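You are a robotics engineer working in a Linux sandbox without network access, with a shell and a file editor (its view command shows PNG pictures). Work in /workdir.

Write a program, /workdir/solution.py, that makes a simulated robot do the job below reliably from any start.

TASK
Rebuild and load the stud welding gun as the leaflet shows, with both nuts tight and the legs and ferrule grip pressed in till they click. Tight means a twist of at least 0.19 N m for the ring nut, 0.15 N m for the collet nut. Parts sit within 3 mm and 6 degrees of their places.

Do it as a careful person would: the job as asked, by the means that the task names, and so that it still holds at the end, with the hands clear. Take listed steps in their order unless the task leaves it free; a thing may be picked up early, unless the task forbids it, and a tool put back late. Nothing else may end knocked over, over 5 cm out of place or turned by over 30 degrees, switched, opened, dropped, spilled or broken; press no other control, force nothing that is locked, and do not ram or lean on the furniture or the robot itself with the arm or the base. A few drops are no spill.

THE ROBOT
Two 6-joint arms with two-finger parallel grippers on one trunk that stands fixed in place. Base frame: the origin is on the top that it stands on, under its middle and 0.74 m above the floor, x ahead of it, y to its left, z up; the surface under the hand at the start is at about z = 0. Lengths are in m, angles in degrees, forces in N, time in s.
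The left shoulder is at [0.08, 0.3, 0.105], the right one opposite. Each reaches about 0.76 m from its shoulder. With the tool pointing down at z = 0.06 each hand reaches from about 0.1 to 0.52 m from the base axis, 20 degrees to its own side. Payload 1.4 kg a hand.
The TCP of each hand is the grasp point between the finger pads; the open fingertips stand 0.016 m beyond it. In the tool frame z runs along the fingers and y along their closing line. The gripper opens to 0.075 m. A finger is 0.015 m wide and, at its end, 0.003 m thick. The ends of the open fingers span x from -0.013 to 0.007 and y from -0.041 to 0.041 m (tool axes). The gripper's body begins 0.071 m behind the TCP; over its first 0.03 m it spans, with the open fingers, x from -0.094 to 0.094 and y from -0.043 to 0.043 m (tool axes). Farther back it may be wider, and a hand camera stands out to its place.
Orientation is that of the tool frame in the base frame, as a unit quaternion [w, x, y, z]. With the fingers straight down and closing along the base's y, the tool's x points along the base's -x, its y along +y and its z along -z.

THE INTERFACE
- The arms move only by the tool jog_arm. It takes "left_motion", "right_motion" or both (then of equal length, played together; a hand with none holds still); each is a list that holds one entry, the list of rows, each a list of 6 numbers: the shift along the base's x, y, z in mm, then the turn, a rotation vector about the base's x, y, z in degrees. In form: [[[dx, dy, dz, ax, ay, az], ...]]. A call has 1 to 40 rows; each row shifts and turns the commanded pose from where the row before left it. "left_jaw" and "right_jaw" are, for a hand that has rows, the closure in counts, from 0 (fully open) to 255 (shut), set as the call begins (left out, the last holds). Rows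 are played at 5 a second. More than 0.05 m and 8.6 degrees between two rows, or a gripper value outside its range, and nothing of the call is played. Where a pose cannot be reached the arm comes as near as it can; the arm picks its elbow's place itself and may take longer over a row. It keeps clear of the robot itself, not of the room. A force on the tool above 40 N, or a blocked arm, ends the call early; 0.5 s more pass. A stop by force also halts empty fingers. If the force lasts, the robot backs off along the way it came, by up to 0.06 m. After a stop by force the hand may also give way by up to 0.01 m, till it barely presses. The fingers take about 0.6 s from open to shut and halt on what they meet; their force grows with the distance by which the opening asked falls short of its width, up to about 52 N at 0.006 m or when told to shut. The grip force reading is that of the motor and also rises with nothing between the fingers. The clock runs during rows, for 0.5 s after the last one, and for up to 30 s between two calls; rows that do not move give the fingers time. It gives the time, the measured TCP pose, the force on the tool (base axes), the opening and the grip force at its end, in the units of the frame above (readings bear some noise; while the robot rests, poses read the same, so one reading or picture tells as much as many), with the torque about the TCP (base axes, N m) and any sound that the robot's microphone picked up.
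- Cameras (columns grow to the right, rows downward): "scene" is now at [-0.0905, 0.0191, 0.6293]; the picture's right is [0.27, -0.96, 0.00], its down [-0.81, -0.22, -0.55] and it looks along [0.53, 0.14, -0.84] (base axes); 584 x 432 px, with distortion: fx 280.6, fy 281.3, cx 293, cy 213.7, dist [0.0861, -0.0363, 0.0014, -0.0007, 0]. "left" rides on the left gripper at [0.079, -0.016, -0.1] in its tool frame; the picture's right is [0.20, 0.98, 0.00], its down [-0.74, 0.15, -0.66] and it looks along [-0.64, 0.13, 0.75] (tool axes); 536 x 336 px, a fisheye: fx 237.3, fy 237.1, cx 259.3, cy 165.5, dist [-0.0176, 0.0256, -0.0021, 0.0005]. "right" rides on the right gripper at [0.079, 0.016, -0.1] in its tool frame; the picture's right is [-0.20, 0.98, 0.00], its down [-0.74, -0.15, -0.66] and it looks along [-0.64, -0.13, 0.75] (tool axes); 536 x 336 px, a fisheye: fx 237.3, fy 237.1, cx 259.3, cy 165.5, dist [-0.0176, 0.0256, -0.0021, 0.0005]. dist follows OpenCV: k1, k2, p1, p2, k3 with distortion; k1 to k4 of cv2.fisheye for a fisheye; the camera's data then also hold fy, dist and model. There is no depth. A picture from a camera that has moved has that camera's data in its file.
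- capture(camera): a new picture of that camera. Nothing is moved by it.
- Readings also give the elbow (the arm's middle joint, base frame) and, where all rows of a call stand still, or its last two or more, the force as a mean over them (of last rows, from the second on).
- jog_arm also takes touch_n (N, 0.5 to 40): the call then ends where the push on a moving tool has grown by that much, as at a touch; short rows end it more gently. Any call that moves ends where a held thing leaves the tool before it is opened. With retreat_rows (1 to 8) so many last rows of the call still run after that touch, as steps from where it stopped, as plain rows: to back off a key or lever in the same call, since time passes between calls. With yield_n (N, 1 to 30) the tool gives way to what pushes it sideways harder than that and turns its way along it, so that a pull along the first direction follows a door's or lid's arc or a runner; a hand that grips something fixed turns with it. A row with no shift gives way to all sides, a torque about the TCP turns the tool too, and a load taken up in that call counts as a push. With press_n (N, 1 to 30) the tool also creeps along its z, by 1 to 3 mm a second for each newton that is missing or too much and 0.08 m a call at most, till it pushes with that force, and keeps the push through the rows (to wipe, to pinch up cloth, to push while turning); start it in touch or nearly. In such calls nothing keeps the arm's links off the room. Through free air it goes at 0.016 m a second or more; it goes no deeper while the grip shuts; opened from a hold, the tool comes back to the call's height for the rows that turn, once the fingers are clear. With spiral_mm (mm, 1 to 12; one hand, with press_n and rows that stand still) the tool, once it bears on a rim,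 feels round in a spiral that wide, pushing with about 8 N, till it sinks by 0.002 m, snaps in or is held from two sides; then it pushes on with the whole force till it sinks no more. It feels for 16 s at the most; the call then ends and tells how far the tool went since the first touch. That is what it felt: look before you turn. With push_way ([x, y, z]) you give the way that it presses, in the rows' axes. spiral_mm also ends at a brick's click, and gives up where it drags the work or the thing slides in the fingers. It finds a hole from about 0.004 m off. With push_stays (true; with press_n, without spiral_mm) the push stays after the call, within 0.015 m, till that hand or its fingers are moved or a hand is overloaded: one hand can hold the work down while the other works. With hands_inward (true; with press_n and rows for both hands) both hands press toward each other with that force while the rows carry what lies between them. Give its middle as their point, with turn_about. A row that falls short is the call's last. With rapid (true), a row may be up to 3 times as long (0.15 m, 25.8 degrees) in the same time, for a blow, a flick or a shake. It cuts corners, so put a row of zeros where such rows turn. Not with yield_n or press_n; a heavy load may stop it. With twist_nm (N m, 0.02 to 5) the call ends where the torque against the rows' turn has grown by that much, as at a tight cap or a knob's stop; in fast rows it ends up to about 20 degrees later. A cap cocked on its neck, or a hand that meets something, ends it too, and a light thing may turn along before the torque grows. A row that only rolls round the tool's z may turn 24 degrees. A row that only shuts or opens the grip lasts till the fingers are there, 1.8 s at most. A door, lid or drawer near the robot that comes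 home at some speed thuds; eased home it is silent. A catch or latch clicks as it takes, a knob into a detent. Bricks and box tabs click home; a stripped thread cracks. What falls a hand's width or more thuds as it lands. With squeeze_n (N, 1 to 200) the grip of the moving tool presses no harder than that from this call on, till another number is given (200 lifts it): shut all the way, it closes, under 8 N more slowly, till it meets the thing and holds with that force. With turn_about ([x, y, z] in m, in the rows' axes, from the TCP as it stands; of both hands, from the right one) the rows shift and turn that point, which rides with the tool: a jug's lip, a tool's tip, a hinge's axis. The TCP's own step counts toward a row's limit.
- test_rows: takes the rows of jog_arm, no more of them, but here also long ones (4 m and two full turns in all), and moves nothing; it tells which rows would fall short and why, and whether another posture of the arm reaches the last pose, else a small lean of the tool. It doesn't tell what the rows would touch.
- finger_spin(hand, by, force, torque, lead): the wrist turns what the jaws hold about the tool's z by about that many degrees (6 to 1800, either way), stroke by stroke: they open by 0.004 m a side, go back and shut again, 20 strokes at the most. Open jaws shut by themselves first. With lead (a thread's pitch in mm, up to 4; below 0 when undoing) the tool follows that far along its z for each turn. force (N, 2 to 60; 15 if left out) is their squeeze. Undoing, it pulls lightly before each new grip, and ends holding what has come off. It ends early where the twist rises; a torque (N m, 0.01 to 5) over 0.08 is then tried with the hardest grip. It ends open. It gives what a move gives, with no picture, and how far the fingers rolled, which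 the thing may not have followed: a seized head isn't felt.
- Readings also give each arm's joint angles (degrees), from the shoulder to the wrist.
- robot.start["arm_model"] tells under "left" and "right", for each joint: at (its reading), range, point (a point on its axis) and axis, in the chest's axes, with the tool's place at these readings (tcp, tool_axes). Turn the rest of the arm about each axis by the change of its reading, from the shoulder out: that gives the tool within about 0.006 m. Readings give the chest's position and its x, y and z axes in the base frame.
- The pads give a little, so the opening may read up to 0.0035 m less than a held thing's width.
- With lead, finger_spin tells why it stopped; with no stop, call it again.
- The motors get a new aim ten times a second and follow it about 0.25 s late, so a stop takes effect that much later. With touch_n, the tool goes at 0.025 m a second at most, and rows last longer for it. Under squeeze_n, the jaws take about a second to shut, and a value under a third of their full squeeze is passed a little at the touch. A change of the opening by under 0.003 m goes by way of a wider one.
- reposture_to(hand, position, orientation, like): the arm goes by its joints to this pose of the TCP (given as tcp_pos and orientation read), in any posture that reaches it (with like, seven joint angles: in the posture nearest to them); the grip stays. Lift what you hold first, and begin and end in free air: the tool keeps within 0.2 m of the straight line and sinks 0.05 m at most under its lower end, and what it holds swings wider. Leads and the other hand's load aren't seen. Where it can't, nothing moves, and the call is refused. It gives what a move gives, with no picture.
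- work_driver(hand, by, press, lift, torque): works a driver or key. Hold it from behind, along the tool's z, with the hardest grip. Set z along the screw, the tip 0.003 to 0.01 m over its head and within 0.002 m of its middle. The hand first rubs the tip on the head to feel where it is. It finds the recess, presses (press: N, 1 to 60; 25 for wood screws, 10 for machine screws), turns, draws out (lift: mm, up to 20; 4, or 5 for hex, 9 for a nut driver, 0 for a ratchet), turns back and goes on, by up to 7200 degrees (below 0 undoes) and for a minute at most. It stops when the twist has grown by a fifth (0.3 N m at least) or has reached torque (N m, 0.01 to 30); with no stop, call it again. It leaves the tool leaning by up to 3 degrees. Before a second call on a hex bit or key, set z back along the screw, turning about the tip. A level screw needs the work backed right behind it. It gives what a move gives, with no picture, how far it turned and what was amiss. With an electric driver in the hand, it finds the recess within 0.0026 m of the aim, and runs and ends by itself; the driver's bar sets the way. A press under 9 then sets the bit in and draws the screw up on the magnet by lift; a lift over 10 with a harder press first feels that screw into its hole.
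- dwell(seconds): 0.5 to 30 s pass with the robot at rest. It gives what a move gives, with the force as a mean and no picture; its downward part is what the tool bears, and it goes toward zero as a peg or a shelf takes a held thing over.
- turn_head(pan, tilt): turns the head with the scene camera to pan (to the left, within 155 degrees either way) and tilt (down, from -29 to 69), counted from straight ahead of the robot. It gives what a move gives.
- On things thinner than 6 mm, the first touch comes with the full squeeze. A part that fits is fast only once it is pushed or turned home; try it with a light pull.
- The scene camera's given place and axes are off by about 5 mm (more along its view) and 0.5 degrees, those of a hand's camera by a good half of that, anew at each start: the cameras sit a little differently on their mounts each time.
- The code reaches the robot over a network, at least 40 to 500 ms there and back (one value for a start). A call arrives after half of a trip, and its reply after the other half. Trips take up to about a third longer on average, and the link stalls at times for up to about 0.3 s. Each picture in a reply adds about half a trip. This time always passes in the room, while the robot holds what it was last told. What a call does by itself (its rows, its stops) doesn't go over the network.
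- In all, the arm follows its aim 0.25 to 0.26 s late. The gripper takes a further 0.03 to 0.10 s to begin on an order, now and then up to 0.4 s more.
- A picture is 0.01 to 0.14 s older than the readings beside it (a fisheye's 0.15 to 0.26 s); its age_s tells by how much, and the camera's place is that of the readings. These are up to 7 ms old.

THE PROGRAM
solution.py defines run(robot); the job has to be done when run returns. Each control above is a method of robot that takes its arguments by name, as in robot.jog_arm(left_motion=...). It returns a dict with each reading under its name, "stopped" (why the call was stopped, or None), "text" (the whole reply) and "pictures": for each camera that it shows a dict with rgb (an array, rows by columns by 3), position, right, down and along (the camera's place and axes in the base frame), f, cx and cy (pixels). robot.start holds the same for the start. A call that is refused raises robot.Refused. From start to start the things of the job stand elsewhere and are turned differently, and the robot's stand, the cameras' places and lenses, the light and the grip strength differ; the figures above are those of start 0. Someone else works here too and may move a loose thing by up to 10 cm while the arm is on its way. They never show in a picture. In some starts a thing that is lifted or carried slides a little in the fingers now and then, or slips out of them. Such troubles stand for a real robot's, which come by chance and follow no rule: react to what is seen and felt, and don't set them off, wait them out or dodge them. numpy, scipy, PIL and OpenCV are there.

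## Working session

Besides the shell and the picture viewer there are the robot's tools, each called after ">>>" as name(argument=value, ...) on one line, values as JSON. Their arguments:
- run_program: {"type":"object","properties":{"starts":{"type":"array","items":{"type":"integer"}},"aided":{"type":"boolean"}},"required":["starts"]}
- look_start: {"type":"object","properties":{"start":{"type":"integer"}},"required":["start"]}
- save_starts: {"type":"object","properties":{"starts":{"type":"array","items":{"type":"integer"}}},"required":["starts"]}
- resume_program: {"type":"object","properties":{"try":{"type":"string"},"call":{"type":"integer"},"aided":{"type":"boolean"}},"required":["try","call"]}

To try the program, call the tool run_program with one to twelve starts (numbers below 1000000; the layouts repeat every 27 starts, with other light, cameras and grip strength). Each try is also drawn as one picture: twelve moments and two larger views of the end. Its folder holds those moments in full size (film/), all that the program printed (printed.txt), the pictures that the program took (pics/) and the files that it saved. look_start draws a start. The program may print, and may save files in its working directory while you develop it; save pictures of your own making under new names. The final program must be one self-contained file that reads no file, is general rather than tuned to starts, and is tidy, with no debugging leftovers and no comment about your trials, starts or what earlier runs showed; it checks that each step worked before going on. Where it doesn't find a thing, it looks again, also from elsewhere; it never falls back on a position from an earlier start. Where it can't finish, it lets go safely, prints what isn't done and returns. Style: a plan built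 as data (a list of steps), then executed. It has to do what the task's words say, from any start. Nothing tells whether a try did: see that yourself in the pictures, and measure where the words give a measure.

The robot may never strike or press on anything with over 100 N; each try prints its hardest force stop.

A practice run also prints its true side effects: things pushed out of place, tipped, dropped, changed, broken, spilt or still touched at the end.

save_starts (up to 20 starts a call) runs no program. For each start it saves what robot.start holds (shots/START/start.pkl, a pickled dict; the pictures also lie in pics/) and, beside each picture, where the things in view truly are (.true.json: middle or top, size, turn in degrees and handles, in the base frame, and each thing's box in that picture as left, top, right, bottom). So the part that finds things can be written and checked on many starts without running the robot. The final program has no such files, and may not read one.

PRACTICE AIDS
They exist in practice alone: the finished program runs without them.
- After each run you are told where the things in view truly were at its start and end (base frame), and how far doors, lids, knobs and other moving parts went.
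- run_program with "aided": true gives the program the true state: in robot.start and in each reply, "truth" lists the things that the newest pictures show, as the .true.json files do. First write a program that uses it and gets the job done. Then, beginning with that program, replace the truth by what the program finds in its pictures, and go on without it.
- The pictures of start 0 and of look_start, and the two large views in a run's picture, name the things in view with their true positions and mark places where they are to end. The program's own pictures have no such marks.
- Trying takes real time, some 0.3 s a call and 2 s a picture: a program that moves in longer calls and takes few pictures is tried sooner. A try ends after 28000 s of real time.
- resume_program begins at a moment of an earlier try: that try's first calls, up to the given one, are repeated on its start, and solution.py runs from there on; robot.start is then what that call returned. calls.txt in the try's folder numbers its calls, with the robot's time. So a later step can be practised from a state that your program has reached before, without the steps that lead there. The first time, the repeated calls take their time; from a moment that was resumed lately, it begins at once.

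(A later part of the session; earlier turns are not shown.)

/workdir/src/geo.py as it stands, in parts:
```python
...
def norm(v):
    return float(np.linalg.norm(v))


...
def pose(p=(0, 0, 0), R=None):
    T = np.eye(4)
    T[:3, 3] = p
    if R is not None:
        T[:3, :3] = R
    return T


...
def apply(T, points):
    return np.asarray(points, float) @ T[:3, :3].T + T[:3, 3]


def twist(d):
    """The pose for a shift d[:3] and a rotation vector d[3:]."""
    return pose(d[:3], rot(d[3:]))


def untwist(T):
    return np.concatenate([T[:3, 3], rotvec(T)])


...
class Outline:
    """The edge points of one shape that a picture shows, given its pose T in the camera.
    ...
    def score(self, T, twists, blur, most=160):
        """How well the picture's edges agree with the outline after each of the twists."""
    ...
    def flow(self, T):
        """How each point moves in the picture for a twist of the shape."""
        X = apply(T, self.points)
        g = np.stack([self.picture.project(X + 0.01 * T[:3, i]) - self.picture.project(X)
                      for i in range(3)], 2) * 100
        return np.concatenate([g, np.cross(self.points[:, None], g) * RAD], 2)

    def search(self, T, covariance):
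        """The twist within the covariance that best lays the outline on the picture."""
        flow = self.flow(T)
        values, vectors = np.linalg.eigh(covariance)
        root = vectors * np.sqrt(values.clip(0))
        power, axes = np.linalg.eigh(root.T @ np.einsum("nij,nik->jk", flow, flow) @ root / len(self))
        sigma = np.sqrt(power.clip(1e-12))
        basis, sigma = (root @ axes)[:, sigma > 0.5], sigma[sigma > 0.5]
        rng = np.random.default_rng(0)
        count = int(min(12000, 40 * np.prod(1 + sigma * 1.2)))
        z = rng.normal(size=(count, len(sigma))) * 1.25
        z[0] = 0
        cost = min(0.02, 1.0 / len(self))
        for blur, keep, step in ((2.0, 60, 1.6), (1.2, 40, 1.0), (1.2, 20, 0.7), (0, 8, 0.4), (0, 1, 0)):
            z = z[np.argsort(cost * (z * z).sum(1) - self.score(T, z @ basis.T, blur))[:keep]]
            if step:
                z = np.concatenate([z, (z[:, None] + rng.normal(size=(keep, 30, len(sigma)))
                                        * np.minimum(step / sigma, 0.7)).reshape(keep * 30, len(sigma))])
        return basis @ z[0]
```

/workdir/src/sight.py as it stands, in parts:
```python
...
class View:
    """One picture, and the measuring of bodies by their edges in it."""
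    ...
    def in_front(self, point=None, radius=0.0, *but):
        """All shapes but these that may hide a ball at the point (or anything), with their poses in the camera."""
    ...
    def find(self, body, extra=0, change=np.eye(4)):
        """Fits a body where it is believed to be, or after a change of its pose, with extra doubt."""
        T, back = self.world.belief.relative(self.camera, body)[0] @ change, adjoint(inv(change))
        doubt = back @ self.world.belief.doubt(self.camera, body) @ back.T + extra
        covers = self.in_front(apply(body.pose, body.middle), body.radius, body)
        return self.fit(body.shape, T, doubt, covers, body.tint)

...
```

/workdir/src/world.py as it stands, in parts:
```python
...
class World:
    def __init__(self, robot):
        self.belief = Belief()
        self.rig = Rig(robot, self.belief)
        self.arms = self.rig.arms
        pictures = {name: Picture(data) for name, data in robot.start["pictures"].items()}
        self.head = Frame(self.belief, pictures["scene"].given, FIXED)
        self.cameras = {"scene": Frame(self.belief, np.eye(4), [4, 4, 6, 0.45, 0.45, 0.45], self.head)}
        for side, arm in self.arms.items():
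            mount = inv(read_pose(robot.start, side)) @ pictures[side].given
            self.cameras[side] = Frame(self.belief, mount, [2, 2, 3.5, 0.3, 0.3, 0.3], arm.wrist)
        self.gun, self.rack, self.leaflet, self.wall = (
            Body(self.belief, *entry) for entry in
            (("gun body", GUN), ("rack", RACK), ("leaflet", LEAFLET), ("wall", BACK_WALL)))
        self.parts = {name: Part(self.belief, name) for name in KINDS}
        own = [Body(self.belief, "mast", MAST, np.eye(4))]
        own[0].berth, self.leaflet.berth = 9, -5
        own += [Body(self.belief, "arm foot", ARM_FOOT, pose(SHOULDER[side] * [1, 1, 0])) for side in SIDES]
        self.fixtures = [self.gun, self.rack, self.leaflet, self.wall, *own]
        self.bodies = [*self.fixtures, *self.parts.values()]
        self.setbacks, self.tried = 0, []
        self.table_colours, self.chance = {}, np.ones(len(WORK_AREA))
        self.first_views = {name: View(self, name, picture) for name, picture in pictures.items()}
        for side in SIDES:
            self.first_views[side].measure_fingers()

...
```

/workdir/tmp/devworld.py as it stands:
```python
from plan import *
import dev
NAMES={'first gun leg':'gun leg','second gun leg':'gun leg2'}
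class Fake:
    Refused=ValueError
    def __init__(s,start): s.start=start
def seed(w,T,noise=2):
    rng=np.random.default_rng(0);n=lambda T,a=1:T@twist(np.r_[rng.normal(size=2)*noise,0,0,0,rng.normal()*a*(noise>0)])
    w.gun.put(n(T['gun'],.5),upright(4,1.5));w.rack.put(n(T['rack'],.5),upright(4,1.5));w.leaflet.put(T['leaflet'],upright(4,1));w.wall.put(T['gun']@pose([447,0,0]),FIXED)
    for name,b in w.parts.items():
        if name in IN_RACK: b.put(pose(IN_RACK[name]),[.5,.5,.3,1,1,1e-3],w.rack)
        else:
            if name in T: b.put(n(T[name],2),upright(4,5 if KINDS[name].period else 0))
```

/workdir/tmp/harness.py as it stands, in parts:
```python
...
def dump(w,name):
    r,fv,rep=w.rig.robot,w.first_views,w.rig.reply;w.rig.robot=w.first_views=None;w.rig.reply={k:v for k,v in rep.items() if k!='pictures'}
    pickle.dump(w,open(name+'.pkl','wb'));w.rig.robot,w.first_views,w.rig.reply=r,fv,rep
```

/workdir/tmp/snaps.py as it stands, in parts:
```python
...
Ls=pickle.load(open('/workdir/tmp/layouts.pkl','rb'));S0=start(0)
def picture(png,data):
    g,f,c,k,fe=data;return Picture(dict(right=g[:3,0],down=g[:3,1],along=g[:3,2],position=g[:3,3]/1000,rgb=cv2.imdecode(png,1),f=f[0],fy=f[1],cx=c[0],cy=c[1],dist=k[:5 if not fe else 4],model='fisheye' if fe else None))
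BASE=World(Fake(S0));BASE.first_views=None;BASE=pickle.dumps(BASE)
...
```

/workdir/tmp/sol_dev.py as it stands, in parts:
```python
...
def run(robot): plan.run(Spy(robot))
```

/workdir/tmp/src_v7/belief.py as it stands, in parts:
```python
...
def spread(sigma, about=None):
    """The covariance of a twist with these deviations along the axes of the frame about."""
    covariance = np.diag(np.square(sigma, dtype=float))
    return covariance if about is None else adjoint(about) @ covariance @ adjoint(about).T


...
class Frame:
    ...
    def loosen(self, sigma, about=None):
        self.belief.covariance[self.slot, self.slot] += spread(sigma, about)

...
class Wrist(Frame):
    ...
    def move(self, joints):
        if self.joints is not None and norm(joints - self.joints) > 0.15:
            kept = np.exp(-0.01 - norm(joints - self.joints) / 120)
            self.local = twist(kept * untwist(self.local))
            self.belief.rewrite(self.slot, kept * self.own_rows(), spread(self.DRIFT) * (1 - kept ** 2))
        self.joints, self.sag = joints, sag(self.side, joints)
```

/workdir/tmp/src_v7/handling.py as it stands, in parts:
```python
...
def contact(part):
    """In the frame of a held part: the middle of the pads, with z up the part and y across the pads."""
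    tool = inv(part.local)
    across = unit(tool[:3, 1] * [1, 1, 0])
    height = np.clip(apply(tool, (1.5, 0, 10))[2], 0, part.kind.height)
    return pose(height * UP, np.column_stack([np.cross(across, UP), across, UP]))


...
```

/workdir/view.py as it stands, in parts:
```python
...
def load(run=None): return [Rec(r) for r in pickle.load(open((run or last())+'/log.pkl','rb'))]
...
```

View /workdir/tmp/a.png

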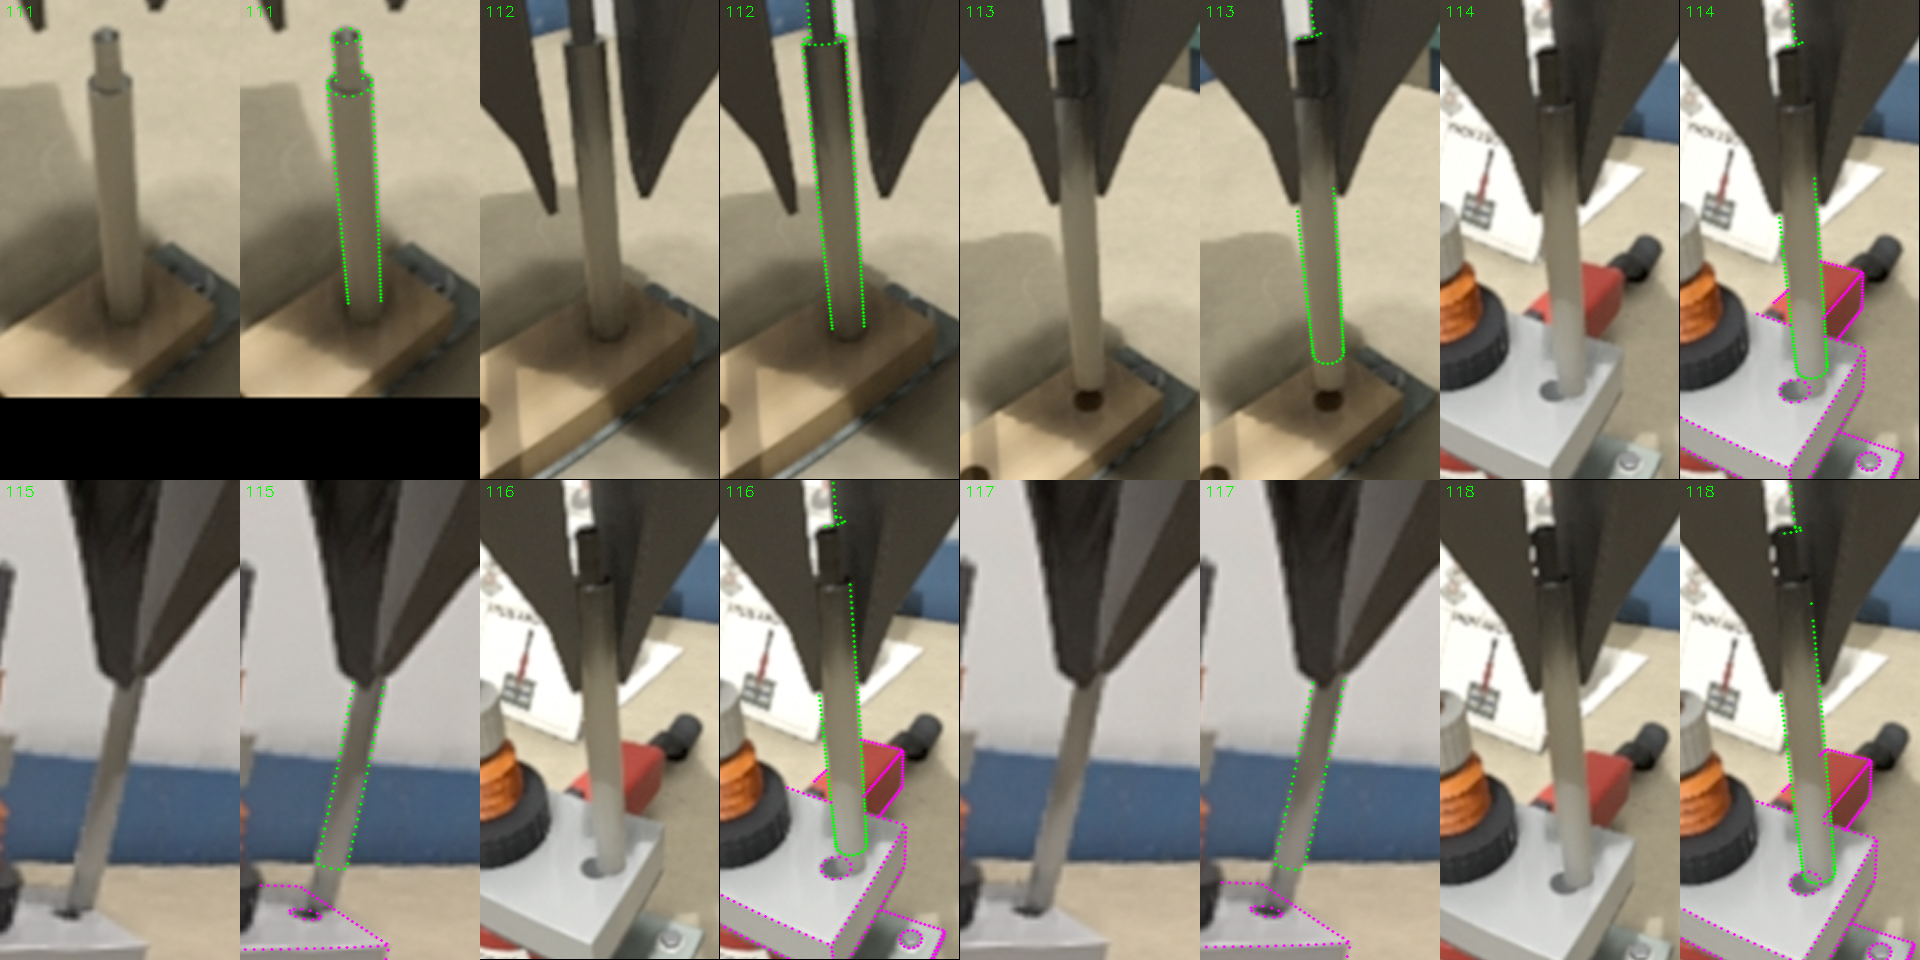

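```bash
cd /workdir; ls -d runs/*/log.pkl | awk -F/ '{print $2}' | cut -c1-3 | uniq -c | tail -14 | tr '\n' ' '; cat tmp/q17.py | head -40; cat > tmp/q.py <<'EOF'
from harness import *
L=pickle.load(open('/workdir/runs/047_start323/log.pkl','rb'))
r=L[115];print(r.keys());print([t for t in r['truth'] if 'leg' in t['name']])
EOF
./py tmp/q.py; df -h /workdir | tail -1
```

```text
      1 031       5 032      10 033       5 034       8 035       6 036       6 037       1 039       8 040      10 041       1 042      10 043       1 046       6 047 from harness import *
import glob
R=[]
for d in sorted(glob.glob('/workdir/runs/04[01]*/moves.pkl')):
    M=pickle.load(open(d,'rb'))
    for side in SIDES:
        rows=[]
        for m in M:
            if m['side']!=side or not m['free'] or not m['done']: continue
            P=np.vstack([m['q0'],m['path']]);st=P[-1]-P[-2];ways=np.sign(st)*np.minimum(np.abs(st)*len(m['path'])/0.12,1)**2
            tau=sag(side,m['q1'])/np.maximum(COMPLIANCE,1e-9)
            rows.append(dict(s=ways*(np.abs(ways)==1),lead=m['a1']-m['q1'],tau=tau,moved=m['q1']-m['q0'],step=m['path'][-1]-m['q0'],q=m['q1'],miss=m['path'][-1]-m['q1'],b=m['bias'],f=m['friction'],v=np.abs(st),tag=m['tag']))
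        R.append({k:np.array([r[k] for r in rows]) for k in rows[0]})
pickle.dump(R,open('/workdir/tmp/leads.pkl','wb'))
for j in range(6):
    co=[];res=[];res0=[];small=[]
    for r in R:
        k=(r['s'][:,j]!=0)&(np.abs(r['moved'][:,j])>0.1)
        if k.sum()<25: continue
        s,t,y=r['s'][k,j],r['tau'][k,j],r['lead'][k,j];sm=(np.abs(r['step'][k]).max(1)<2.5)*1.0
        A=np.column_stack([s,s*np.abs(t),np.ones_like(s),t,s*sm]);c=np.linalg.lstsq(A,y,rcond=None)[0];co.append(c);res+=list(y-A@c);res0+=list(r['miss'][k,j]);small+=list(sm)
    small=np.array(small)>0
    print(j,'coef',np.median(co,0).round(3),'sd',np.std(co,0).round(3),'res',np.std(res).round(2),np.std(np.array(res)[small]).round(2),'now',np.std(res0).round(2),np.std(np.array(res0)[small]).round(2),small.sum(),'tau',np.percentile(np.concatenate([r['tau'][:,j] for r in R]),[5,95]).round(1))
dict_keys(['jpg', 'data', 'cam', 'tag', 'call', 'fits', 't', 'truth', 'joints', 'width', 'camT', 'mount', 'poses', 'wrists', 'parents'])
[{'name': 'gun leg', 'centre': [0.28, 0.096, 0.149], 'size': [0.01, 0.01, 0.118], 'yaw': -50.0, 'tilt': 0, 'foot_top_z': [0.09, 0.208]}, {'name': 'gun leg', 'centre': [0.281, -0.002, 0.175], 'size': [0.01, 0.01, 0.118], 'yaw': -16.0, 'tilt': 2, 'foot_top_z': [0.116, 0.234]}]
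/dev/vda        252G  8.6G   73G  11% /
```

```bash
cd /workdir; cat > tmp/pairs.py <<'EOF'
from snaps import *
def collect():
    out=[]
    for d in sorted(glob.glob('/workdir/runs/04[0137]*/log.pkl')+glob.glob('/workdir/runs/03[5679]*/log.pkl')+glob.glob('/workdir/runs/0[5-9]*/log.pkl')+glob.glob('/workdir/runs/04[89]*/log.pkl')):
        L=pickle.load(open(d,'rb'));run=d.split('/')[-2];k=int(run.split('start')[1])%27
        for i in range(len(L)-1):
            a,b=L[i],L[i+1];n=a['tag']
            if not a['truth'] or 'parents' not in a or a['parents'].get(n)!=a['cam'] or b['cam'] in (a['cam'],'scene') or b['call']!=a['call']+1 or n not in b['poses']: continue
            T=inv(b['poses']['gun body'])@b['poses'][n];c=apply(T,(0,0,KINDS[n].height/2))
            tr=[apply(inv(Ls[k]['gun']),np.array(t['centre'])*1000) for t in a['truth']+b['truth'] if t['name'] in n]
            if not tr: continue
            t=min(tr,key=lambda t:norm(t-c))
            out.append(dict(run=run,i=i,a=a,b=b,n=n,true=t,err=c-t))
    return out
if __name__=='__main__':
    P=collect();pickle.dump(P,open('/workdir/tmp/pairs.pkl','wb'))
    for n in KINDS:
        E=np.array([p['err'] for p in P if p['n']==n]);e=np.linalg.norm(E,axis=1)
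        print(n,len(E),'med',np.median(E,0).round(1),'p50/90',np.percentile(e,[50,90]).round(1),'>2.5:',(e>2.5).sum(),sorted({p['run'][:3]+'_'+p['run'][9:] for p in P if p['n']==n and norm(p['err'])>2.5}))
EOF
./py tmp/pairs.py
```

```text
plunge spring 95 med [ 0.1 -0.2 -0.9] p50/90 [1.3 3. ] >2.5: 14 ['035_131', '040_204', '041_263', '041_264', '043_251', '043_254', '043_291', '047_313', '047_318']
gun piston 134 med [ 0.4  0.  -1.2] p50/90 [1.8 3.6] >2.5: 46 ['035_110', '035_117', '035_133', '037_110', '041_252', '041_263', '043_246']
ring nut 86 med [ 0.1  0.  -0.8] p50/90 [1.1 1.6] >2.5: 1 ['047_323']
dust bellows 118 med [ 0.4 -0.1 -0.8] p50/90 [1.1 3. ] >2.5: 17 ['035_131', '037_110', '040_210', '041_264']
stud collet 87 med [-0.1  0.1 -0.1] p50/90 [0.7 1.2] >2.5: 1 ['040_213']
collet nut 129 med [ 0.   0.4 -0.5] p50/90 [1.1 2.3] >2.5: 11 ['040_210', '041_264', '043_255', '043_291', '047_318']
long weld stud 118 med [-0.2 -0.1 -0.3] p50/90 [1.  8.1] >2.5: 29 ['043_251', '047_316']
first gun leg 143 med [-0.5 -0.   0.1] p50/90 [1.3 6.3] >2.5: 38 ['037_110', '040_205', '040_210', '040_236', '041_252', '043_268']
second gun leg 138 med [-0.4 -0.4  0.4] p50/90 [ 1.1 12.3] >2.5: 28 ['035_114', '035_117', '040_210', '043_247', '043_254', '043_255', '047_323']
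foot plate 82 med [ 0.3 -0.1 -0.3] p50/90 [0.9 1.6] >2.5: 0 []
ferrule grip 85 med [ 0.5 -0.1 -0.4] p50/90 [1.1 2. ] >2.5: 3 ['040_204', '040_210', '040_236']
ceramic ferrule 77 med [ 0.3 -0.3 -0.8] p50/90 [1.5 3.4] >2.5: 11 ['035_114', '040_204', '040_205', '040_210', '040_236', '041_258']
```

```bash
cd /workdir; cat > tmp/joint.py <<'EOF'
from snaps import *
import time
def rebuild(p):
    a,b,n=p['a'],p['b'],p['n'];w=pickle.loads(BASE);w.belief.covariance[:]=0;w.table_colours={}
    for s,arm in w.arms.items():
        arm.joints=b['joints'][s];arm.width=b['width'][s];wr=arm.wrist;wr.joints=None;wr.move(arm.joints);wr.offsets=np.zeros(9);wr.local=np.eye(4)
        wr.local=inv(wr.pose)@b['wrists'][s];wr.loosen([.25,.25,.25,.08,.08,.08])
    for r in a,b: w.cameras[r['cam']].local=r['mount']
    for body in w.bodies:
        if body.name in b['poses'] and body.name not in('arm foot','mast'):
            par=b['parents'][body.name];par=w.arms[par].wrist if par in SIDES else w.gun if par=='gun body' else None
            body.put(b['poses'][body.name] if par is None else inv(par.pose)@b['poses'][body.name],FIXED,par)
    part=w.parts[n];part.kind=KINDS[n];part.loosen([.4,.1,.4,.2,1,.7],contact(part))
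    return w,part,[View(w,r['cam'],picture(r['jpg'],r['data'])) for r in (a,b)]
def centre(w,part,change=np.eye(4)): return apply(inv(w.gun.pose)@part.pose@change,(0,0,part.kind.height/2))
def jsearch(sights,covariance):
    flows=[o.flow(T) for o,T in sights];flow=np.concatenate(flows)
    values, vectors = np.linalg.eigh(covariance)
    root = vectors * np.sqrt(values.clip(0))
    power, axes = np.linalg.eigh(root.T @ np.einsum("nij,nik->jk", flow, flow) @ root / len(flow))
    sigma = np.sqrt(power.clip(1e-12))
    basis, sigma = (root @ axes)[:, sigma > 0.5], sigma[sigma > 0.5]
    rng = np.random.default_rng(0)
    count = int(min(12000, 40 * np.prod(1 + sigma * 1.2)))
    z = rng.normal(size=(count, len(sigma))) * 1.25
    z[0] = 0
    cost = min(0.02, 1.0 / len(flow))
    for blur, keep, step in ((2.0, 60, 1.6), (1.2, 40, 1.0), (1.2, 20, 0.7), (0, 8, 0.4), (0, 1, 0)):
        z = z[np.argsort(cost * (z * z).sum(1) - np.mean([o.score(T, z @ basis.T, blur) for o,T in sights],0))[:keep]]
        if step:
            z = np.concatenate([z, (z[:, None] + rng.normal(size=(keep, 30, len(sigma))) * np.minimum(step / sigma, 0.7)).reshape(keep * 30, len(sigma))])
    return basis @ z[0]
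def challenger(views,part,sig=(4,.3,6,.3,8,3),rounds=2):
    change=np.eye(4)
    for r in range(rounds):
        sights=[]
        for v in views:
            T=inv(v.camera.pose)@part.pose@change;o=Outline(v.picture,part.shape,T,v.in_front(apply(part.pose,part.middle),part.radius+15,part),part.tint)
            if len(o)>=12: sights.append((o,T))
        if not sights: return change
        change=change@twist(jsearch(sights,spread(np.array(sig)/(1+2*r),inv(change)@contact(part))))
    return change
if __name__=='__main__':
    P=pickle.load(open('/workdir/tmp/pairs.pkl','rb'));k,m=int(sys.argv[1]),int(sys.argv[2]);out=[]
    for j,p in enumerate(P):
        if j%m!=k: continue
        w,part,views=rebuild(p);t=time.time()
        f0=[v.find(part) for v in views];ch=challenger(views,part);f1=[v.find(part,0,ch) for v in views]
        g=lambda F:[(f.merit,f.trust,len(f.outline)) if f else (0,0,0) for f in F]
        out.append(dict(j=j,run=p['run'],i=p['i'],n=p['n'],e0=centre(w,part)-p['true'],e1=centre(w,part,ch)-p['true'],f0=g(f0),f1=g(f1),ch=untwist(inv(contact(part))@ch@contact(part)),foot=ch[:3,3],t=time.time()-t))
    pickle.dump(out,open('/workdir/tmp/joint%d.pkl'%k,'wb'))
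EOF
time (./py tmp/joint.py 0 2 & ./py tmp/joint.py 1 2; wait)
cat > tmp/jointsum.py <<'EOF'
import pickle,numpy as np,sys
np.set_printoptions(precision=1,suppress=True,linewidth=170)
R=sorted(pickle.load(open('/workdir/tmp/joint0.pkl','rb'))+pickle.load(open('/workdir/tmp/joint1.pkl','rb')),key=lambda r:r['j'])
N=np.linalg.norm
print('time',np.mean([r['t'] for r in R]))
for r in R: r['gain']=sum(f[0] for f in r['f1'])-sum(f[0] for f in r['f0']);r['d']=N(r['e1'])-N(r['e0'])
for n in dict.fromkeys(r['n'] for r in R):
    S=[r for r in R if r['n']==n];line=''
    for m in (0.0,0.05,0.1,0.15,0.25):
        A=[r for r in S if r['gain']>m];line+=' | >%.2f: %d better %d worse %d'%(m,len(A),sum(r['d']<-1.5 for r in A),sum(r['d']>1.5 for r in A))
    print(n.split()[-1],len(S),'bad',sum(N(r['e0'])>3 for r in S),line)
if len(sys.argv)>1:
    for r in R:
        if sys.argv[1] in r['n'] and (N(r['e0'])>3 or r['d']>1.5 and r['gain']>0.05): print(r['j'],r['run'][:3],r['run'][9:],r['i'],r['e0'],r['e1'],[round(f[0],2) for f in r['f0']],[round(f[0],2) for f in r['f1']],r['ch'][[0,2,4]])
EOF
python3 tmp/jointsum.py
```

```text
Traceback (most recent call last):
  File "/workdir/tmp/joint.py", line 47, in <module>
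    w,part,views=rebuild(p);t=time.time()
                 ~~~~~~~^^^
  File "/workdir/tmp/joint.py", line 14, in rebuild
    return w,part,[View(w,r['cam'],picture(r['jpg'],r['data'])) for r in (a,b)]
                   ~~~~^^^^^^^^^^^^^^^^^^^^^^^^^^^^^^^^^^^^^^^^
  File "/workdir/src/sight.py", line 50, in __init__
    world.table_colours[name] = picture.calibrate(pixels[shown], world.table_colours.get(name))
                                ~~~~~~~~~~~~~~~~~^^^^^^^^^^^^^^^^^^^^^^^^^^^^^^^^^^^^^^^^^^^^^^
  File "/workdir/src/geo.py", line 295, in calibrate
    self.tints = tints - table.astype(np.float32)
                         ^^^^^^^^^^^^
AttributeError: 'NoneType' object has no attribute 'astype'
Traceback (most recent call last):
  File "/workdir/tmp/joint.py", line 47, in <module>
    w,part,views=rebuild(p);t=time.time()
                 ~~~~~~~^^^
  File "/workdir/tmp/joint.py", line 14, in rebuild
    return w,part,[View(w,r['cam'],picture(r['jpg'],r['data'])) for r in (a,b)]
                   ~~~~^^^^^^^^^^^^^^^^^^^^^^^^^^^^^^^^^^^^^^^^
  File "/workdir/src/sight.py", line 50, in __init__
    world.table_colours[name] = picture.calibrate(pixels[shown], world.table_colours.get(name))
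                                ~~~~~~~~~~~~~~~~~^^^^^^^^^^^^^^^^^^^^^^^^^^^^^^^^^^^^^^^^^^^^^^
  File "/workdir/src/geo.py", line 295, in calibrate
    self.tints = tints - table.astype(np.float32)
                         ^^^^^^^^^^^^
AttributeError: 'NoneType' object has no attribute 'astype'

real	0m54.414s
user	1m41.403s
sys	0m4.932s
Traceback (most recent call last):
  File "/workdir/tmp/jointsum.py", line 3, in <module>
    R=sorted(pickle.load(open('/workdir/tmp/joint0.pkl','rb'))+pickle.load(open('/workdir/tmp/joint1.pkl','rb')),key=lambda r:r['j'])
                         ~~~~^^^^^^^^^^^^^^^^^^^^^^^^^^^^^^^^
FileNotFoundError: [Errno 2] No such file or directory: '/workdir/tmp/joint0.pkl'
```

```bash
cd /workdir; cat > tmp/q.py <<'EOF'
from snaps import *
P=pickle.load(open('/workdir/tmp/pairs.pkl','rb'));C={}
for run in {p['run'] for p in P}:
    L=pickle.load(open(f'/workdir/runs/{run}/log.pkl','rb'));C[run]={}
    for s in SIDES:
        r=[r for r in L if r['cam']==s][0];w=pickle.loads(BASE);w.table_colours={};View(w,s,picture(r['jpg'],r['data']));C[run][s]=w.table_colours[s]
pickle.dump(C,open('/workdir/tmp/colours.pkl','wb'))
EOF
./py tmp/q.py; sed -i "s/w.table_colours={}$/w.table_colours=dict(COL[p['run']])/; s/^import time/import time;COL=pickle.load(open('\/workdir\/tmp\/colours.pkl','rb'))/" tmp/joint.py; time (./py tmp/joint.py 0 2 & ./py tmp/joint.py 1 2; wait); python3 tmp/jointsum.py
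```

```text
time 0.29714819447543966
spring 95 bad 11  | >0.00: 66 better 6 worse 2 | >0.05: 26 better 5 worse 2 | >0.10: 16 better 5 worse 2 | >0.15: 8 better 3 worse 0 | >0.25: 2 better 2 worse 0
piston 134 bad 30  | >0.00: 88 better 22 worse 0 | >0.05: 24 better 15 worse 0 | >0.10: 8 better 6 worse 0 | >0.15: 1 better 1 worse 0 | >0.25: 0 better 0 worse 0
nut 86 bad 0  | >0.00: 53 better 0 worse 0 | >0.05: 0 better 0 worse 0 | >0.10: 0 better 0 worse 0 | >0.15: 0 better 0 worse 0 | >0.25: 0 better 0 worse 0
bellows 118 bad 11  | >0.00: 93 better 0 worse 4 | >0.05: 29 better 0 worse 4 | >0.10: 12 better 0 worse 3 | >0.15: 8 better 0 worse 3 | >0.25: 0 better 0 worse 0
collet 87 bad 0  | >0.00: 44 better 0 worse 0 | >0.05: 7 better 0 worse 0 | >0.10: 0 better 0 worse 0 | >0.15: 0 better 0 worse 0 | >0.25: 0 better 0 worse 0
nut 129 bad 7  | >0.00: 80 better 5 worse 0 | >0.05: 10 better 5 worse 0 | >0.10: 8 better 5 worse 0 | >0.15: 6 better 5 worse 0 | >0.25: 3 better 3 worse 0
stud 118 bad 29  | >0.00: 65 better 13 worse 1 | >0.05: 20 better 13 worse 0 | >0.10: 15 better 12 worse 0 | >0.15: 11 better 11 worse 0 | >0.25: 10 better 10 worse 0
leg 143 bad 30  | >0.00: 91 better 16 worse 6 | >0.05: 36 better 15 worse 4 | >0.10: 25 better 10 worse 4 | >0.15: 18 better 10 worse 3 | >0.25: 15 better 8 worse 3
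leg 138 bad 21  | >0.00: 97 better 12 worse 5 | >0.05: 22 better 8 worse 1 | >0.10: 8 better 4 worse 1 | >0.15: 6 better 4 worse 1 | >0.25: 5 better 4 worse 1
plate 82 bad 0  | >0.00: 52 better 0 worse 0 | >0.05: 0 better 0 worse 0 | >0.10: 0 better 0 worse 0 | >0.15: 0 better 0 worse 0 | >0.25: 0 better 0 worse 0
grip 85 bad 1  | >0.00: 66 better 0 worse 0 | >0.05: 9 better 0 worse 0 | >0.10: 3 better 0 worse 0 | >0.15: 1 better 0 worse 0 | >0.25: 0 better 0 worse 0
ferrule 77 bad 9  | >0.00: 47 better 0 worse 0 | >0.05: 5 better 0 worse 0 | >0.10: 0 better 0 worse 0 | >0.15: 0 better 0 worse 0 | >0.25: 0 better 0 worse 0
real	4m1.617s
user	7m40.409s
sys	0m16.114s
```

```bash
cd /workdir; python3 tmp/jointsum.py leg | tail -n +14 | cut -c1-130 | head -70;  python3 tmp/jointsum.py bellows | tail -n +14 | cut -c1-130;  python3 tmp/jointsum.py spring | tail -n +14 | cut -c1-130
```

```text
76 035 117 112 [ 1.3 -1.1 -3. ] [ 1.7  1.3 -2.9] [0.69, 0.53] [0.67, 0.62] [1.8 0.2 2.8]
257 037 110 166 [-4.7 -3.  23.7] [-1.4 -0.9 13.7] [0.68, 0.69] [0.72, 0.85] [  2.8 -10.5   1.5]
258 037 110 170 [-2.3 -1.4 23.1] [-0.5 -0.2 17.2] [0.65, 0.81] [0.65, 0.85] [ 1.8 -5.9 -1.2]
259 037 110 172 [-1.6 -1.3 23. ] [-0.9 -0.8 17.9] [0.69, 0.87] [0.68, 0.86] [ 0.4 -5.1 -0.6]
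260 037 110 174 [-2.2 -1.3 22.2] [ 0.2  0.2 15.7] [0.58, 0.71] [0.61, 0.85] [ 3.  -6.3 -0.4]
261 037 110 176 [-1.4 -1.8 16.8] [ 0.2 -0.8 12.9] [0.63, 0.83] [0.68, 0.86] [ 2.  -4.   1.1]
262 037 110 178 [-1.2 -1.  13.1] [-0.5 -0.4  8.4] [0.68, 0.84] [0.65, 0.85] [ 1.1 -4.7  1.3]
266 037 110 186 [ 0.3  0.2 14.2] [ 1.   0.6 12.8] [0.74, 0.65] [0.68, 0.8] [ 3.1 -1.5  5.6]
267 037 110 188 [ 4.4  0.4 12.7] [ 2.1 -0.9 12.4] [0.71, 0.78] [0.63, 0.81] [-1.5 -0.3  2.7]
268 037 110 190 [0.7 1.1 7.3] [1.3 1.1 0.3] [0.62, 0.51] [0.7, 0.79] [ 0.4 -6.6 -4. ]
269 037 110 192 [ 5.2  2.1 -0. ] [ 0.2 -0.6 -0.7] [0.76, 0.25] [0.78, 0.87] [-2.9 -1.2  4.2]
270 037 110 194 [-2.8 -1.7 -5.6] [-1.  -0.9 -4.9] [0.67, 0.79] [0.71, 0.79] [ 1.5  1.1 -0.3]
271 037 110 196 [ -1.3  -1.5 -14. ] [ -2.2  -1.8 -11.6] [0.68, 0.68] [0.64, 0.78] [-3.   1.9 -1.6]
272 037 110 198 [  0.9  -0.  -17.1] [  0.2  -0.2 -17.5] [0.71, 0.75] [0.67, 0.75] [-0.8 -0.4 -0.2]
274 037 110 230 [-0.7  2.2 -2.7] [-0.3 -0.1 -1.2] [0.81, 0.62] [0.84, 0.68] [ 2.4  1.5 -0.4]
362 040 205 115 [-4.  -0.6  0.5] [-1.1  0.5  0.7] [0.68, 0.14] [0.66, 0.71] [ 1.9  0.3 -5. ]
363 040 205 117 [-3.1 -0.3 -1.6] [-3.3 -0.4  0.2] [0.58, 0.4] [0.59, 0.66] [-2.5  1.6 -8.6]
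365 040 205 121 [-4.6 -1.8  0.4] [-1.7 -0.8 -0.3] [0.54, 0.21] [0.64, 0.69] [ 1.3 -0.5 -8. ]
370 040 205 131 [-2.8 -1.1  1. ] [-1.1 -0.5  1.6] [0.65, 0.23] [0.65, 0.71] [ 0.6  0.6 -5.5]
371 040 205 133 [-3.4 -1.3  0.7] [-0.6 -0.2  0.6] [0.63, 0.56] [0.68, 0.6] [ 2.9 -0.2 -0.5]
372 040 205 135 [-3.7 -0.6  0.7] [-0.7  0.5  0.7] [0.6, 0.11] [0.61, 0.66] [ 2.6  0.1 -2.8]
375 040 205 141 [-2.7 -1.   0.5] [-4.1 -1.6  1.8] [0.57, 0.22] [0.56, 0.56] [ -3.8   1.1 -10.9]
376 040 205 143 [-4.  -0.5  0.6] [-5.3 -1.1  1.7] [0.64, 0.18] [0.57, 0.52] [ -3.8   0.8 -10.8]
377 040 205 145 [-3.5 -0.6  0.5] [-4.2 -0.9  1.1] [0.53, 0.5] [0.55, 0.55] [-1.3  0.6 -2.8]
378 040 205 147 [-3.4 -1.   0.8] [-5.  -1.6  1.9] [0.54, 0.19] [0.54, 0.5] [ -4.2   0.8 -11.1]
379 040 205 149 [-4.3 -1.1  0.1] [-4.6 -1.3  0.8] [0.52, 0.3] [0.62, 0.48] [-2.5  0.5 -9.9]
540 040 236 106 [-3.5  0.7 22.8] [ 2.  -1.4 20.9] [0.67, 0.62] [0.56, 0.5] [ 4.5 -2.2  5.9]
541 040 236 108 [-2.9  0.8 18.5] [-0.8  0.  16.6] [0.63, 0.66] [0.62, 0.61] [ 2.1 -2.   0.4]
542 040 236 110 [-2.5  0.6 10.5] [ 1.1 -0.8  0.5] [0.66, 0.28] [0.79, 0.56] [ 4.2 -9.9  5.2]
647 041 252 101 [-4.   2.3 -0.5] [-0.6  0.3 -0.9] [0.75, 0.56] [0.65, 0.62] [ 3.1 -0.6  3.4]
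791 041 267 111 [-0.2 -0.2  0.2] [ 2.5 -1.2  0.5] [0.79, 0.44] [0.75, 0.6] [2.1 0.2 2.7]
842 043 247 112 [ 1.2  0.1 -3.4] [ 0.8  0.5 -5.2] [0.69, 0.58] [0.69, 0.6] [ 1.3 -1.8 -2.6]
1027 043 255 222 [-3.9 -0.9  0.7] [-0.7  0.9  1. ] [0.74, 0.3] [0.75, 0.8] [ 2.7  0.4 -5.5]
1031 043 255 234 [-2.8 -1.   0.3] [-0.8  0.1  0.4] [0.71, 0.23] [0.74, 0.81] [ 1.3  0.2 -6. ]
1063 043 268 115 [2.4 2.2 0.7] [2.3 2.  0.9] [0.68, 0.65] [0.71, 0.65] [0.  0.2 0.8]
1064 043 268 118 [4.3 1.5 1.3] [ 4.6  2.7 -0.9] [0.67, 0.61] [0.57, 0.64] [-1.6 -2.2  1. ]
1267 047 323 114 [-0.   0.5 13.8] [-0.9 -0.2 14.2] [0.56, 0.73] [0.57, 0.81] [-1.7  0.4 -3.2]
1268 047 323 116 [-0.6  0.6 13.7] [-1.2  0.2 14.2] [0.51, 0.82] [0.53, 0.83] [-1.   0.5 -1.7]
1269 047 323 118 [-2.9 -0.9 11.7] [-0.9  0.8 13.8] [0.61, 0.23] [0.57, 0.81] [ 1.4  2.4 -5.1]
1270 047 323 120 [-2.6 -2.1 13.4] [-1.2 -0.9 13.9] [0.58, 0.73] [0.57, 0.8] [ 1.5  0.4 -2.2]
1271 047 323 122 [-1.1 -1.3 12.9] [ 0.  -0.4 13.2] [0.61, 0.77] [0.63, 0.77] [ 1.   0.3 -2.4]
1272 047 323 124 [-1.  -0.6 12.8] [-0.   0.2 13. ] [0.62, 0.8] [0.64, 0.77] [ 0.9  0.2 -2.1]
1273 047 323 126 [-0.8 -1.  12.7] [-0.3 -0.7 12.9] [0.66, 0.78] [0.67, 0.76] [ 0.3  0.2 -1.5]
1274 047 323 128 [-0.9 -0.6 12.7] [-0.6 -0.4 13.3] [0.66, 0.77] [0.68, 0.77] [ 0.1  0.6 -2. ]
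1275 047 323 130 [-0.3 -0.6 13.1] [ 0.1 -0.3  7.7] [0.65, 0.84] [0.61, 0.82] [ 0.2 -5.5 -1.5]
1276 047 323 132 [ 0.1 -1.  13. ] [ 0.4 -0.7  9.1] [0.67, 0.83] [0.66, 0.81] [ 0.2 -3.9 -0.6]
1277 047 323 134 [ 1.3  0.1 12.7] [ 0.2 -0.7 -0.1] [0.68, 0.81] [0.7, 0.84] [ -1.4 -12.7   1. ]
1278 047 323 136 [ 0.7 -0.  12. ] [ 0.5  0.  -0.3] [0.7, 0.83] [0.74, 0.86] [ -0.4 -12.3  -0.7]
1279 047 323 138 [ 0.1 -0.9 12.4] [ 0.4 -0.5 -0.1] [0.7, 0.85] [0.76, 0.86] [  0.  -12.6  -0.5]
1280 047 323 140 [ 0.7 -0.4 12.4] [ 0.7 -0.1 -0.1] [0.68, 0.83] [0.74, 0.85] [  0.3 -12.5   0.1]
1281 047 323 142 [-0.2 -0.9 12.3] [ 0.3 -0.3 -1.3] [0.72, 0.81] [0.73, 0.84] [  0.2 -13.6   0. ]
1282 047 323 144 [-0.  -0.7 12.2] [ 0.4 -0.1 -1.1] [0.71, 0.79] [0.74, 0.81] [  0.2 -13.3   0.6]
1283 047 323 146 [ 0.8  0.7 12.5] [ 0.8  0.7 12.7] [0.61, 0.87] [0.61, 0.87] [0.1 0.3 0.5]
143 035 131 51 [ 2.8 -1.1 -4.4] [ 2.9 -1.2 -4.7] [0.81, 0.76] [0.86, 0.74] [ 0.2 -0.3  1.9]
233 037 110 69 [ 2.9 -0.9 -1.7] [ 3.4 -1.1 -1.9] [0.87, 0.89] [0.9, 0.89] [ 0.5 -0.2  1. ]
234 037 110 71 [ 2.5 -0.9 -1.3] [ 2.5 -1.  -1.7] [0.73, 0.92] [0.74, 0.94] [ 0.1 -0.4  1.9]
240 037 110 83 [ 2.8 -0.5 -1.4] [ 3.1 -0.5 -1.7] [0.83, 0.89] [0.87, 0.96] [ 0.5 -0.4  2.5]
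241 037 110 86 [ 3.3 -0.7 -1.4] [ 2.9 -0.6 -1.6] [0.84, 0.8] [0.86, 0.84] [-0.1 -0.2  3.6]
242 037 110 88 [ 3.1 -0.7 -1.4] [ 3.3 -0.8 -1.7] [0.71, 0.94] [0.71, 0.99] [ 0.3 -0.3  2.8]
244 037 110 92 [ 2.5 -1.2 -1.5] [ 2.1 -1.1 -1.6] [0.76, 0.71] [0.69, 0.81] [ 0.1 -0.1  7.9]
245 037 110 94 [ 2.6 -0.5 -2. ] [ 2.  -0.4 -1.8] [0.74, 0.73] [0.7, 0.84] [-0.2  0.2  7.8]
246 037 110 96 [ 2.5 -1.1 -1.5] [ 1.7 -0.9 -1.3] [0.78, 0.68] [0.68, 0.84] [-0.4  0.2  7.6]
422 040 210 55 [-1.  -3.3  0.1] [-0.8 -2.8 -0.1] [0.72, 0.99] [0.74, 1.0] [ 0.5 -0.1  1.9]
768 041 264 69 [-2.7  1.4  1.4] [ 0.7 -1.6 -0.9] [0.73, 0.53] [0.67, 0.8] [ 4.5 -2.3 -3.3]
1144 047 316 58 [ 1.2 -0.2 -0.6] [ 2.8  0.3 -1.3] [0.8, 0.8] [0.82, 0.83] [ 1.7 -0.8  1.8]
1145 047 316 60 [ 1.   0.4 -0.7] [ 2.5  1.  -1.6] [0.67, 0.81] [0.75, 0.92] [ 1.8 -0.9  4. ]
1146 047 316 62 [ 0.3  0.4 -0.6] [ 2.   1.  -1.5] [0.7, 0.73] [0.76, 0.86] [ 1.9 -0.9  3.1]
1147 047 316 64 [ 0.8  0.3 -0.1] [ 2.2  0.8 -1. ] [0.78, 0.7] [0.84, 0.85] [ 1.6 -0.9  2.8]
136 035 131 12 [ 0.5 -0.5 -3.2] [ 0.2 -0.2 -1.3] [0.81, 0.67] [0.74, 0.92] [1.2 1.9 6.7]
317 040 204 12 [-2.5 -0.4  2. ] [-0.2 -0.4 -1. ] [0.77, 0.62] [0.79, 1.01] [ 3.3 -3.   6.9]
734 041 263 12 [ 0.6 -2.5 -6.7] [ 0.1 -0.5 -3.2] [0.83, 0.57] [0.75, 0.79] [ 0.7  3.5 11.6]
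735 041 263 14 [ 0.9 -2.9 -7.4] [ 0.1 -0.1 -1.9] [0.77, 0.58] [0.79, 0.82] [ 0.8  5.3 16. ]
759 041 264 12 [ 0.8 -0.9 -5.2] [ 0.6 -0.6 -3.4] [0.82, 0.67] [0.82, 0.72] [ 2.2  1.6 12.1]
760 041 264 20 [-0.1 -0.5 -2.4] [ 0.2 -1.3 -6. ] [0.82, 0.36] [0.77, 0.52] [ 0.  -3.6 -4.1]
926 043 251 12 [0.3 0.1 3.3] [0.3 1.6 2.9] [0.96, 0.63] [0.95, 0.63] [ 1.6 -0.1 -0.4]
952 043 254 12 [-0.4  0.  -3.1] [-0.6  1.4 -1.1] [0.79, 0.57] [0.81, 0.73] [-1.1  2.2 -1.4]
1044 043 268 14 [ 0.1  0.3 -1. ] [ 0.  -1.1 -3.6] [0.79, 0.53] [0.77, 0.66] [ 1.1 -2.6 -1.2]
1076 043 291 12 [ 1.4 -0.4 -3.2] [ 0.6 -0.1 -2.3] [0.82, 0.61] [0.76, 0.68] [0.8 0.9 7.8]
1077 043 291 14 [ 0.9 -0.1 -2.9] [ 0.4  0.1 -2.6] [0.81, 0.77] [0.75, 0.9] [ 1.5  0.1 10.1]
1113 047 313 15 [ 1.3  1.8 -2. ] [ 0.9  1.  -1.5] [0.83, 0.72] [0.82, 0.86] [-0.4  0.6  2.7]
1195 047 318 12 [ 1.9 -1.1 -3.4] [ 0.6 -0.6 -1.7] [0.8, 0.68] [0.75, 0.88] [-0.2  1.7  5.3]
```

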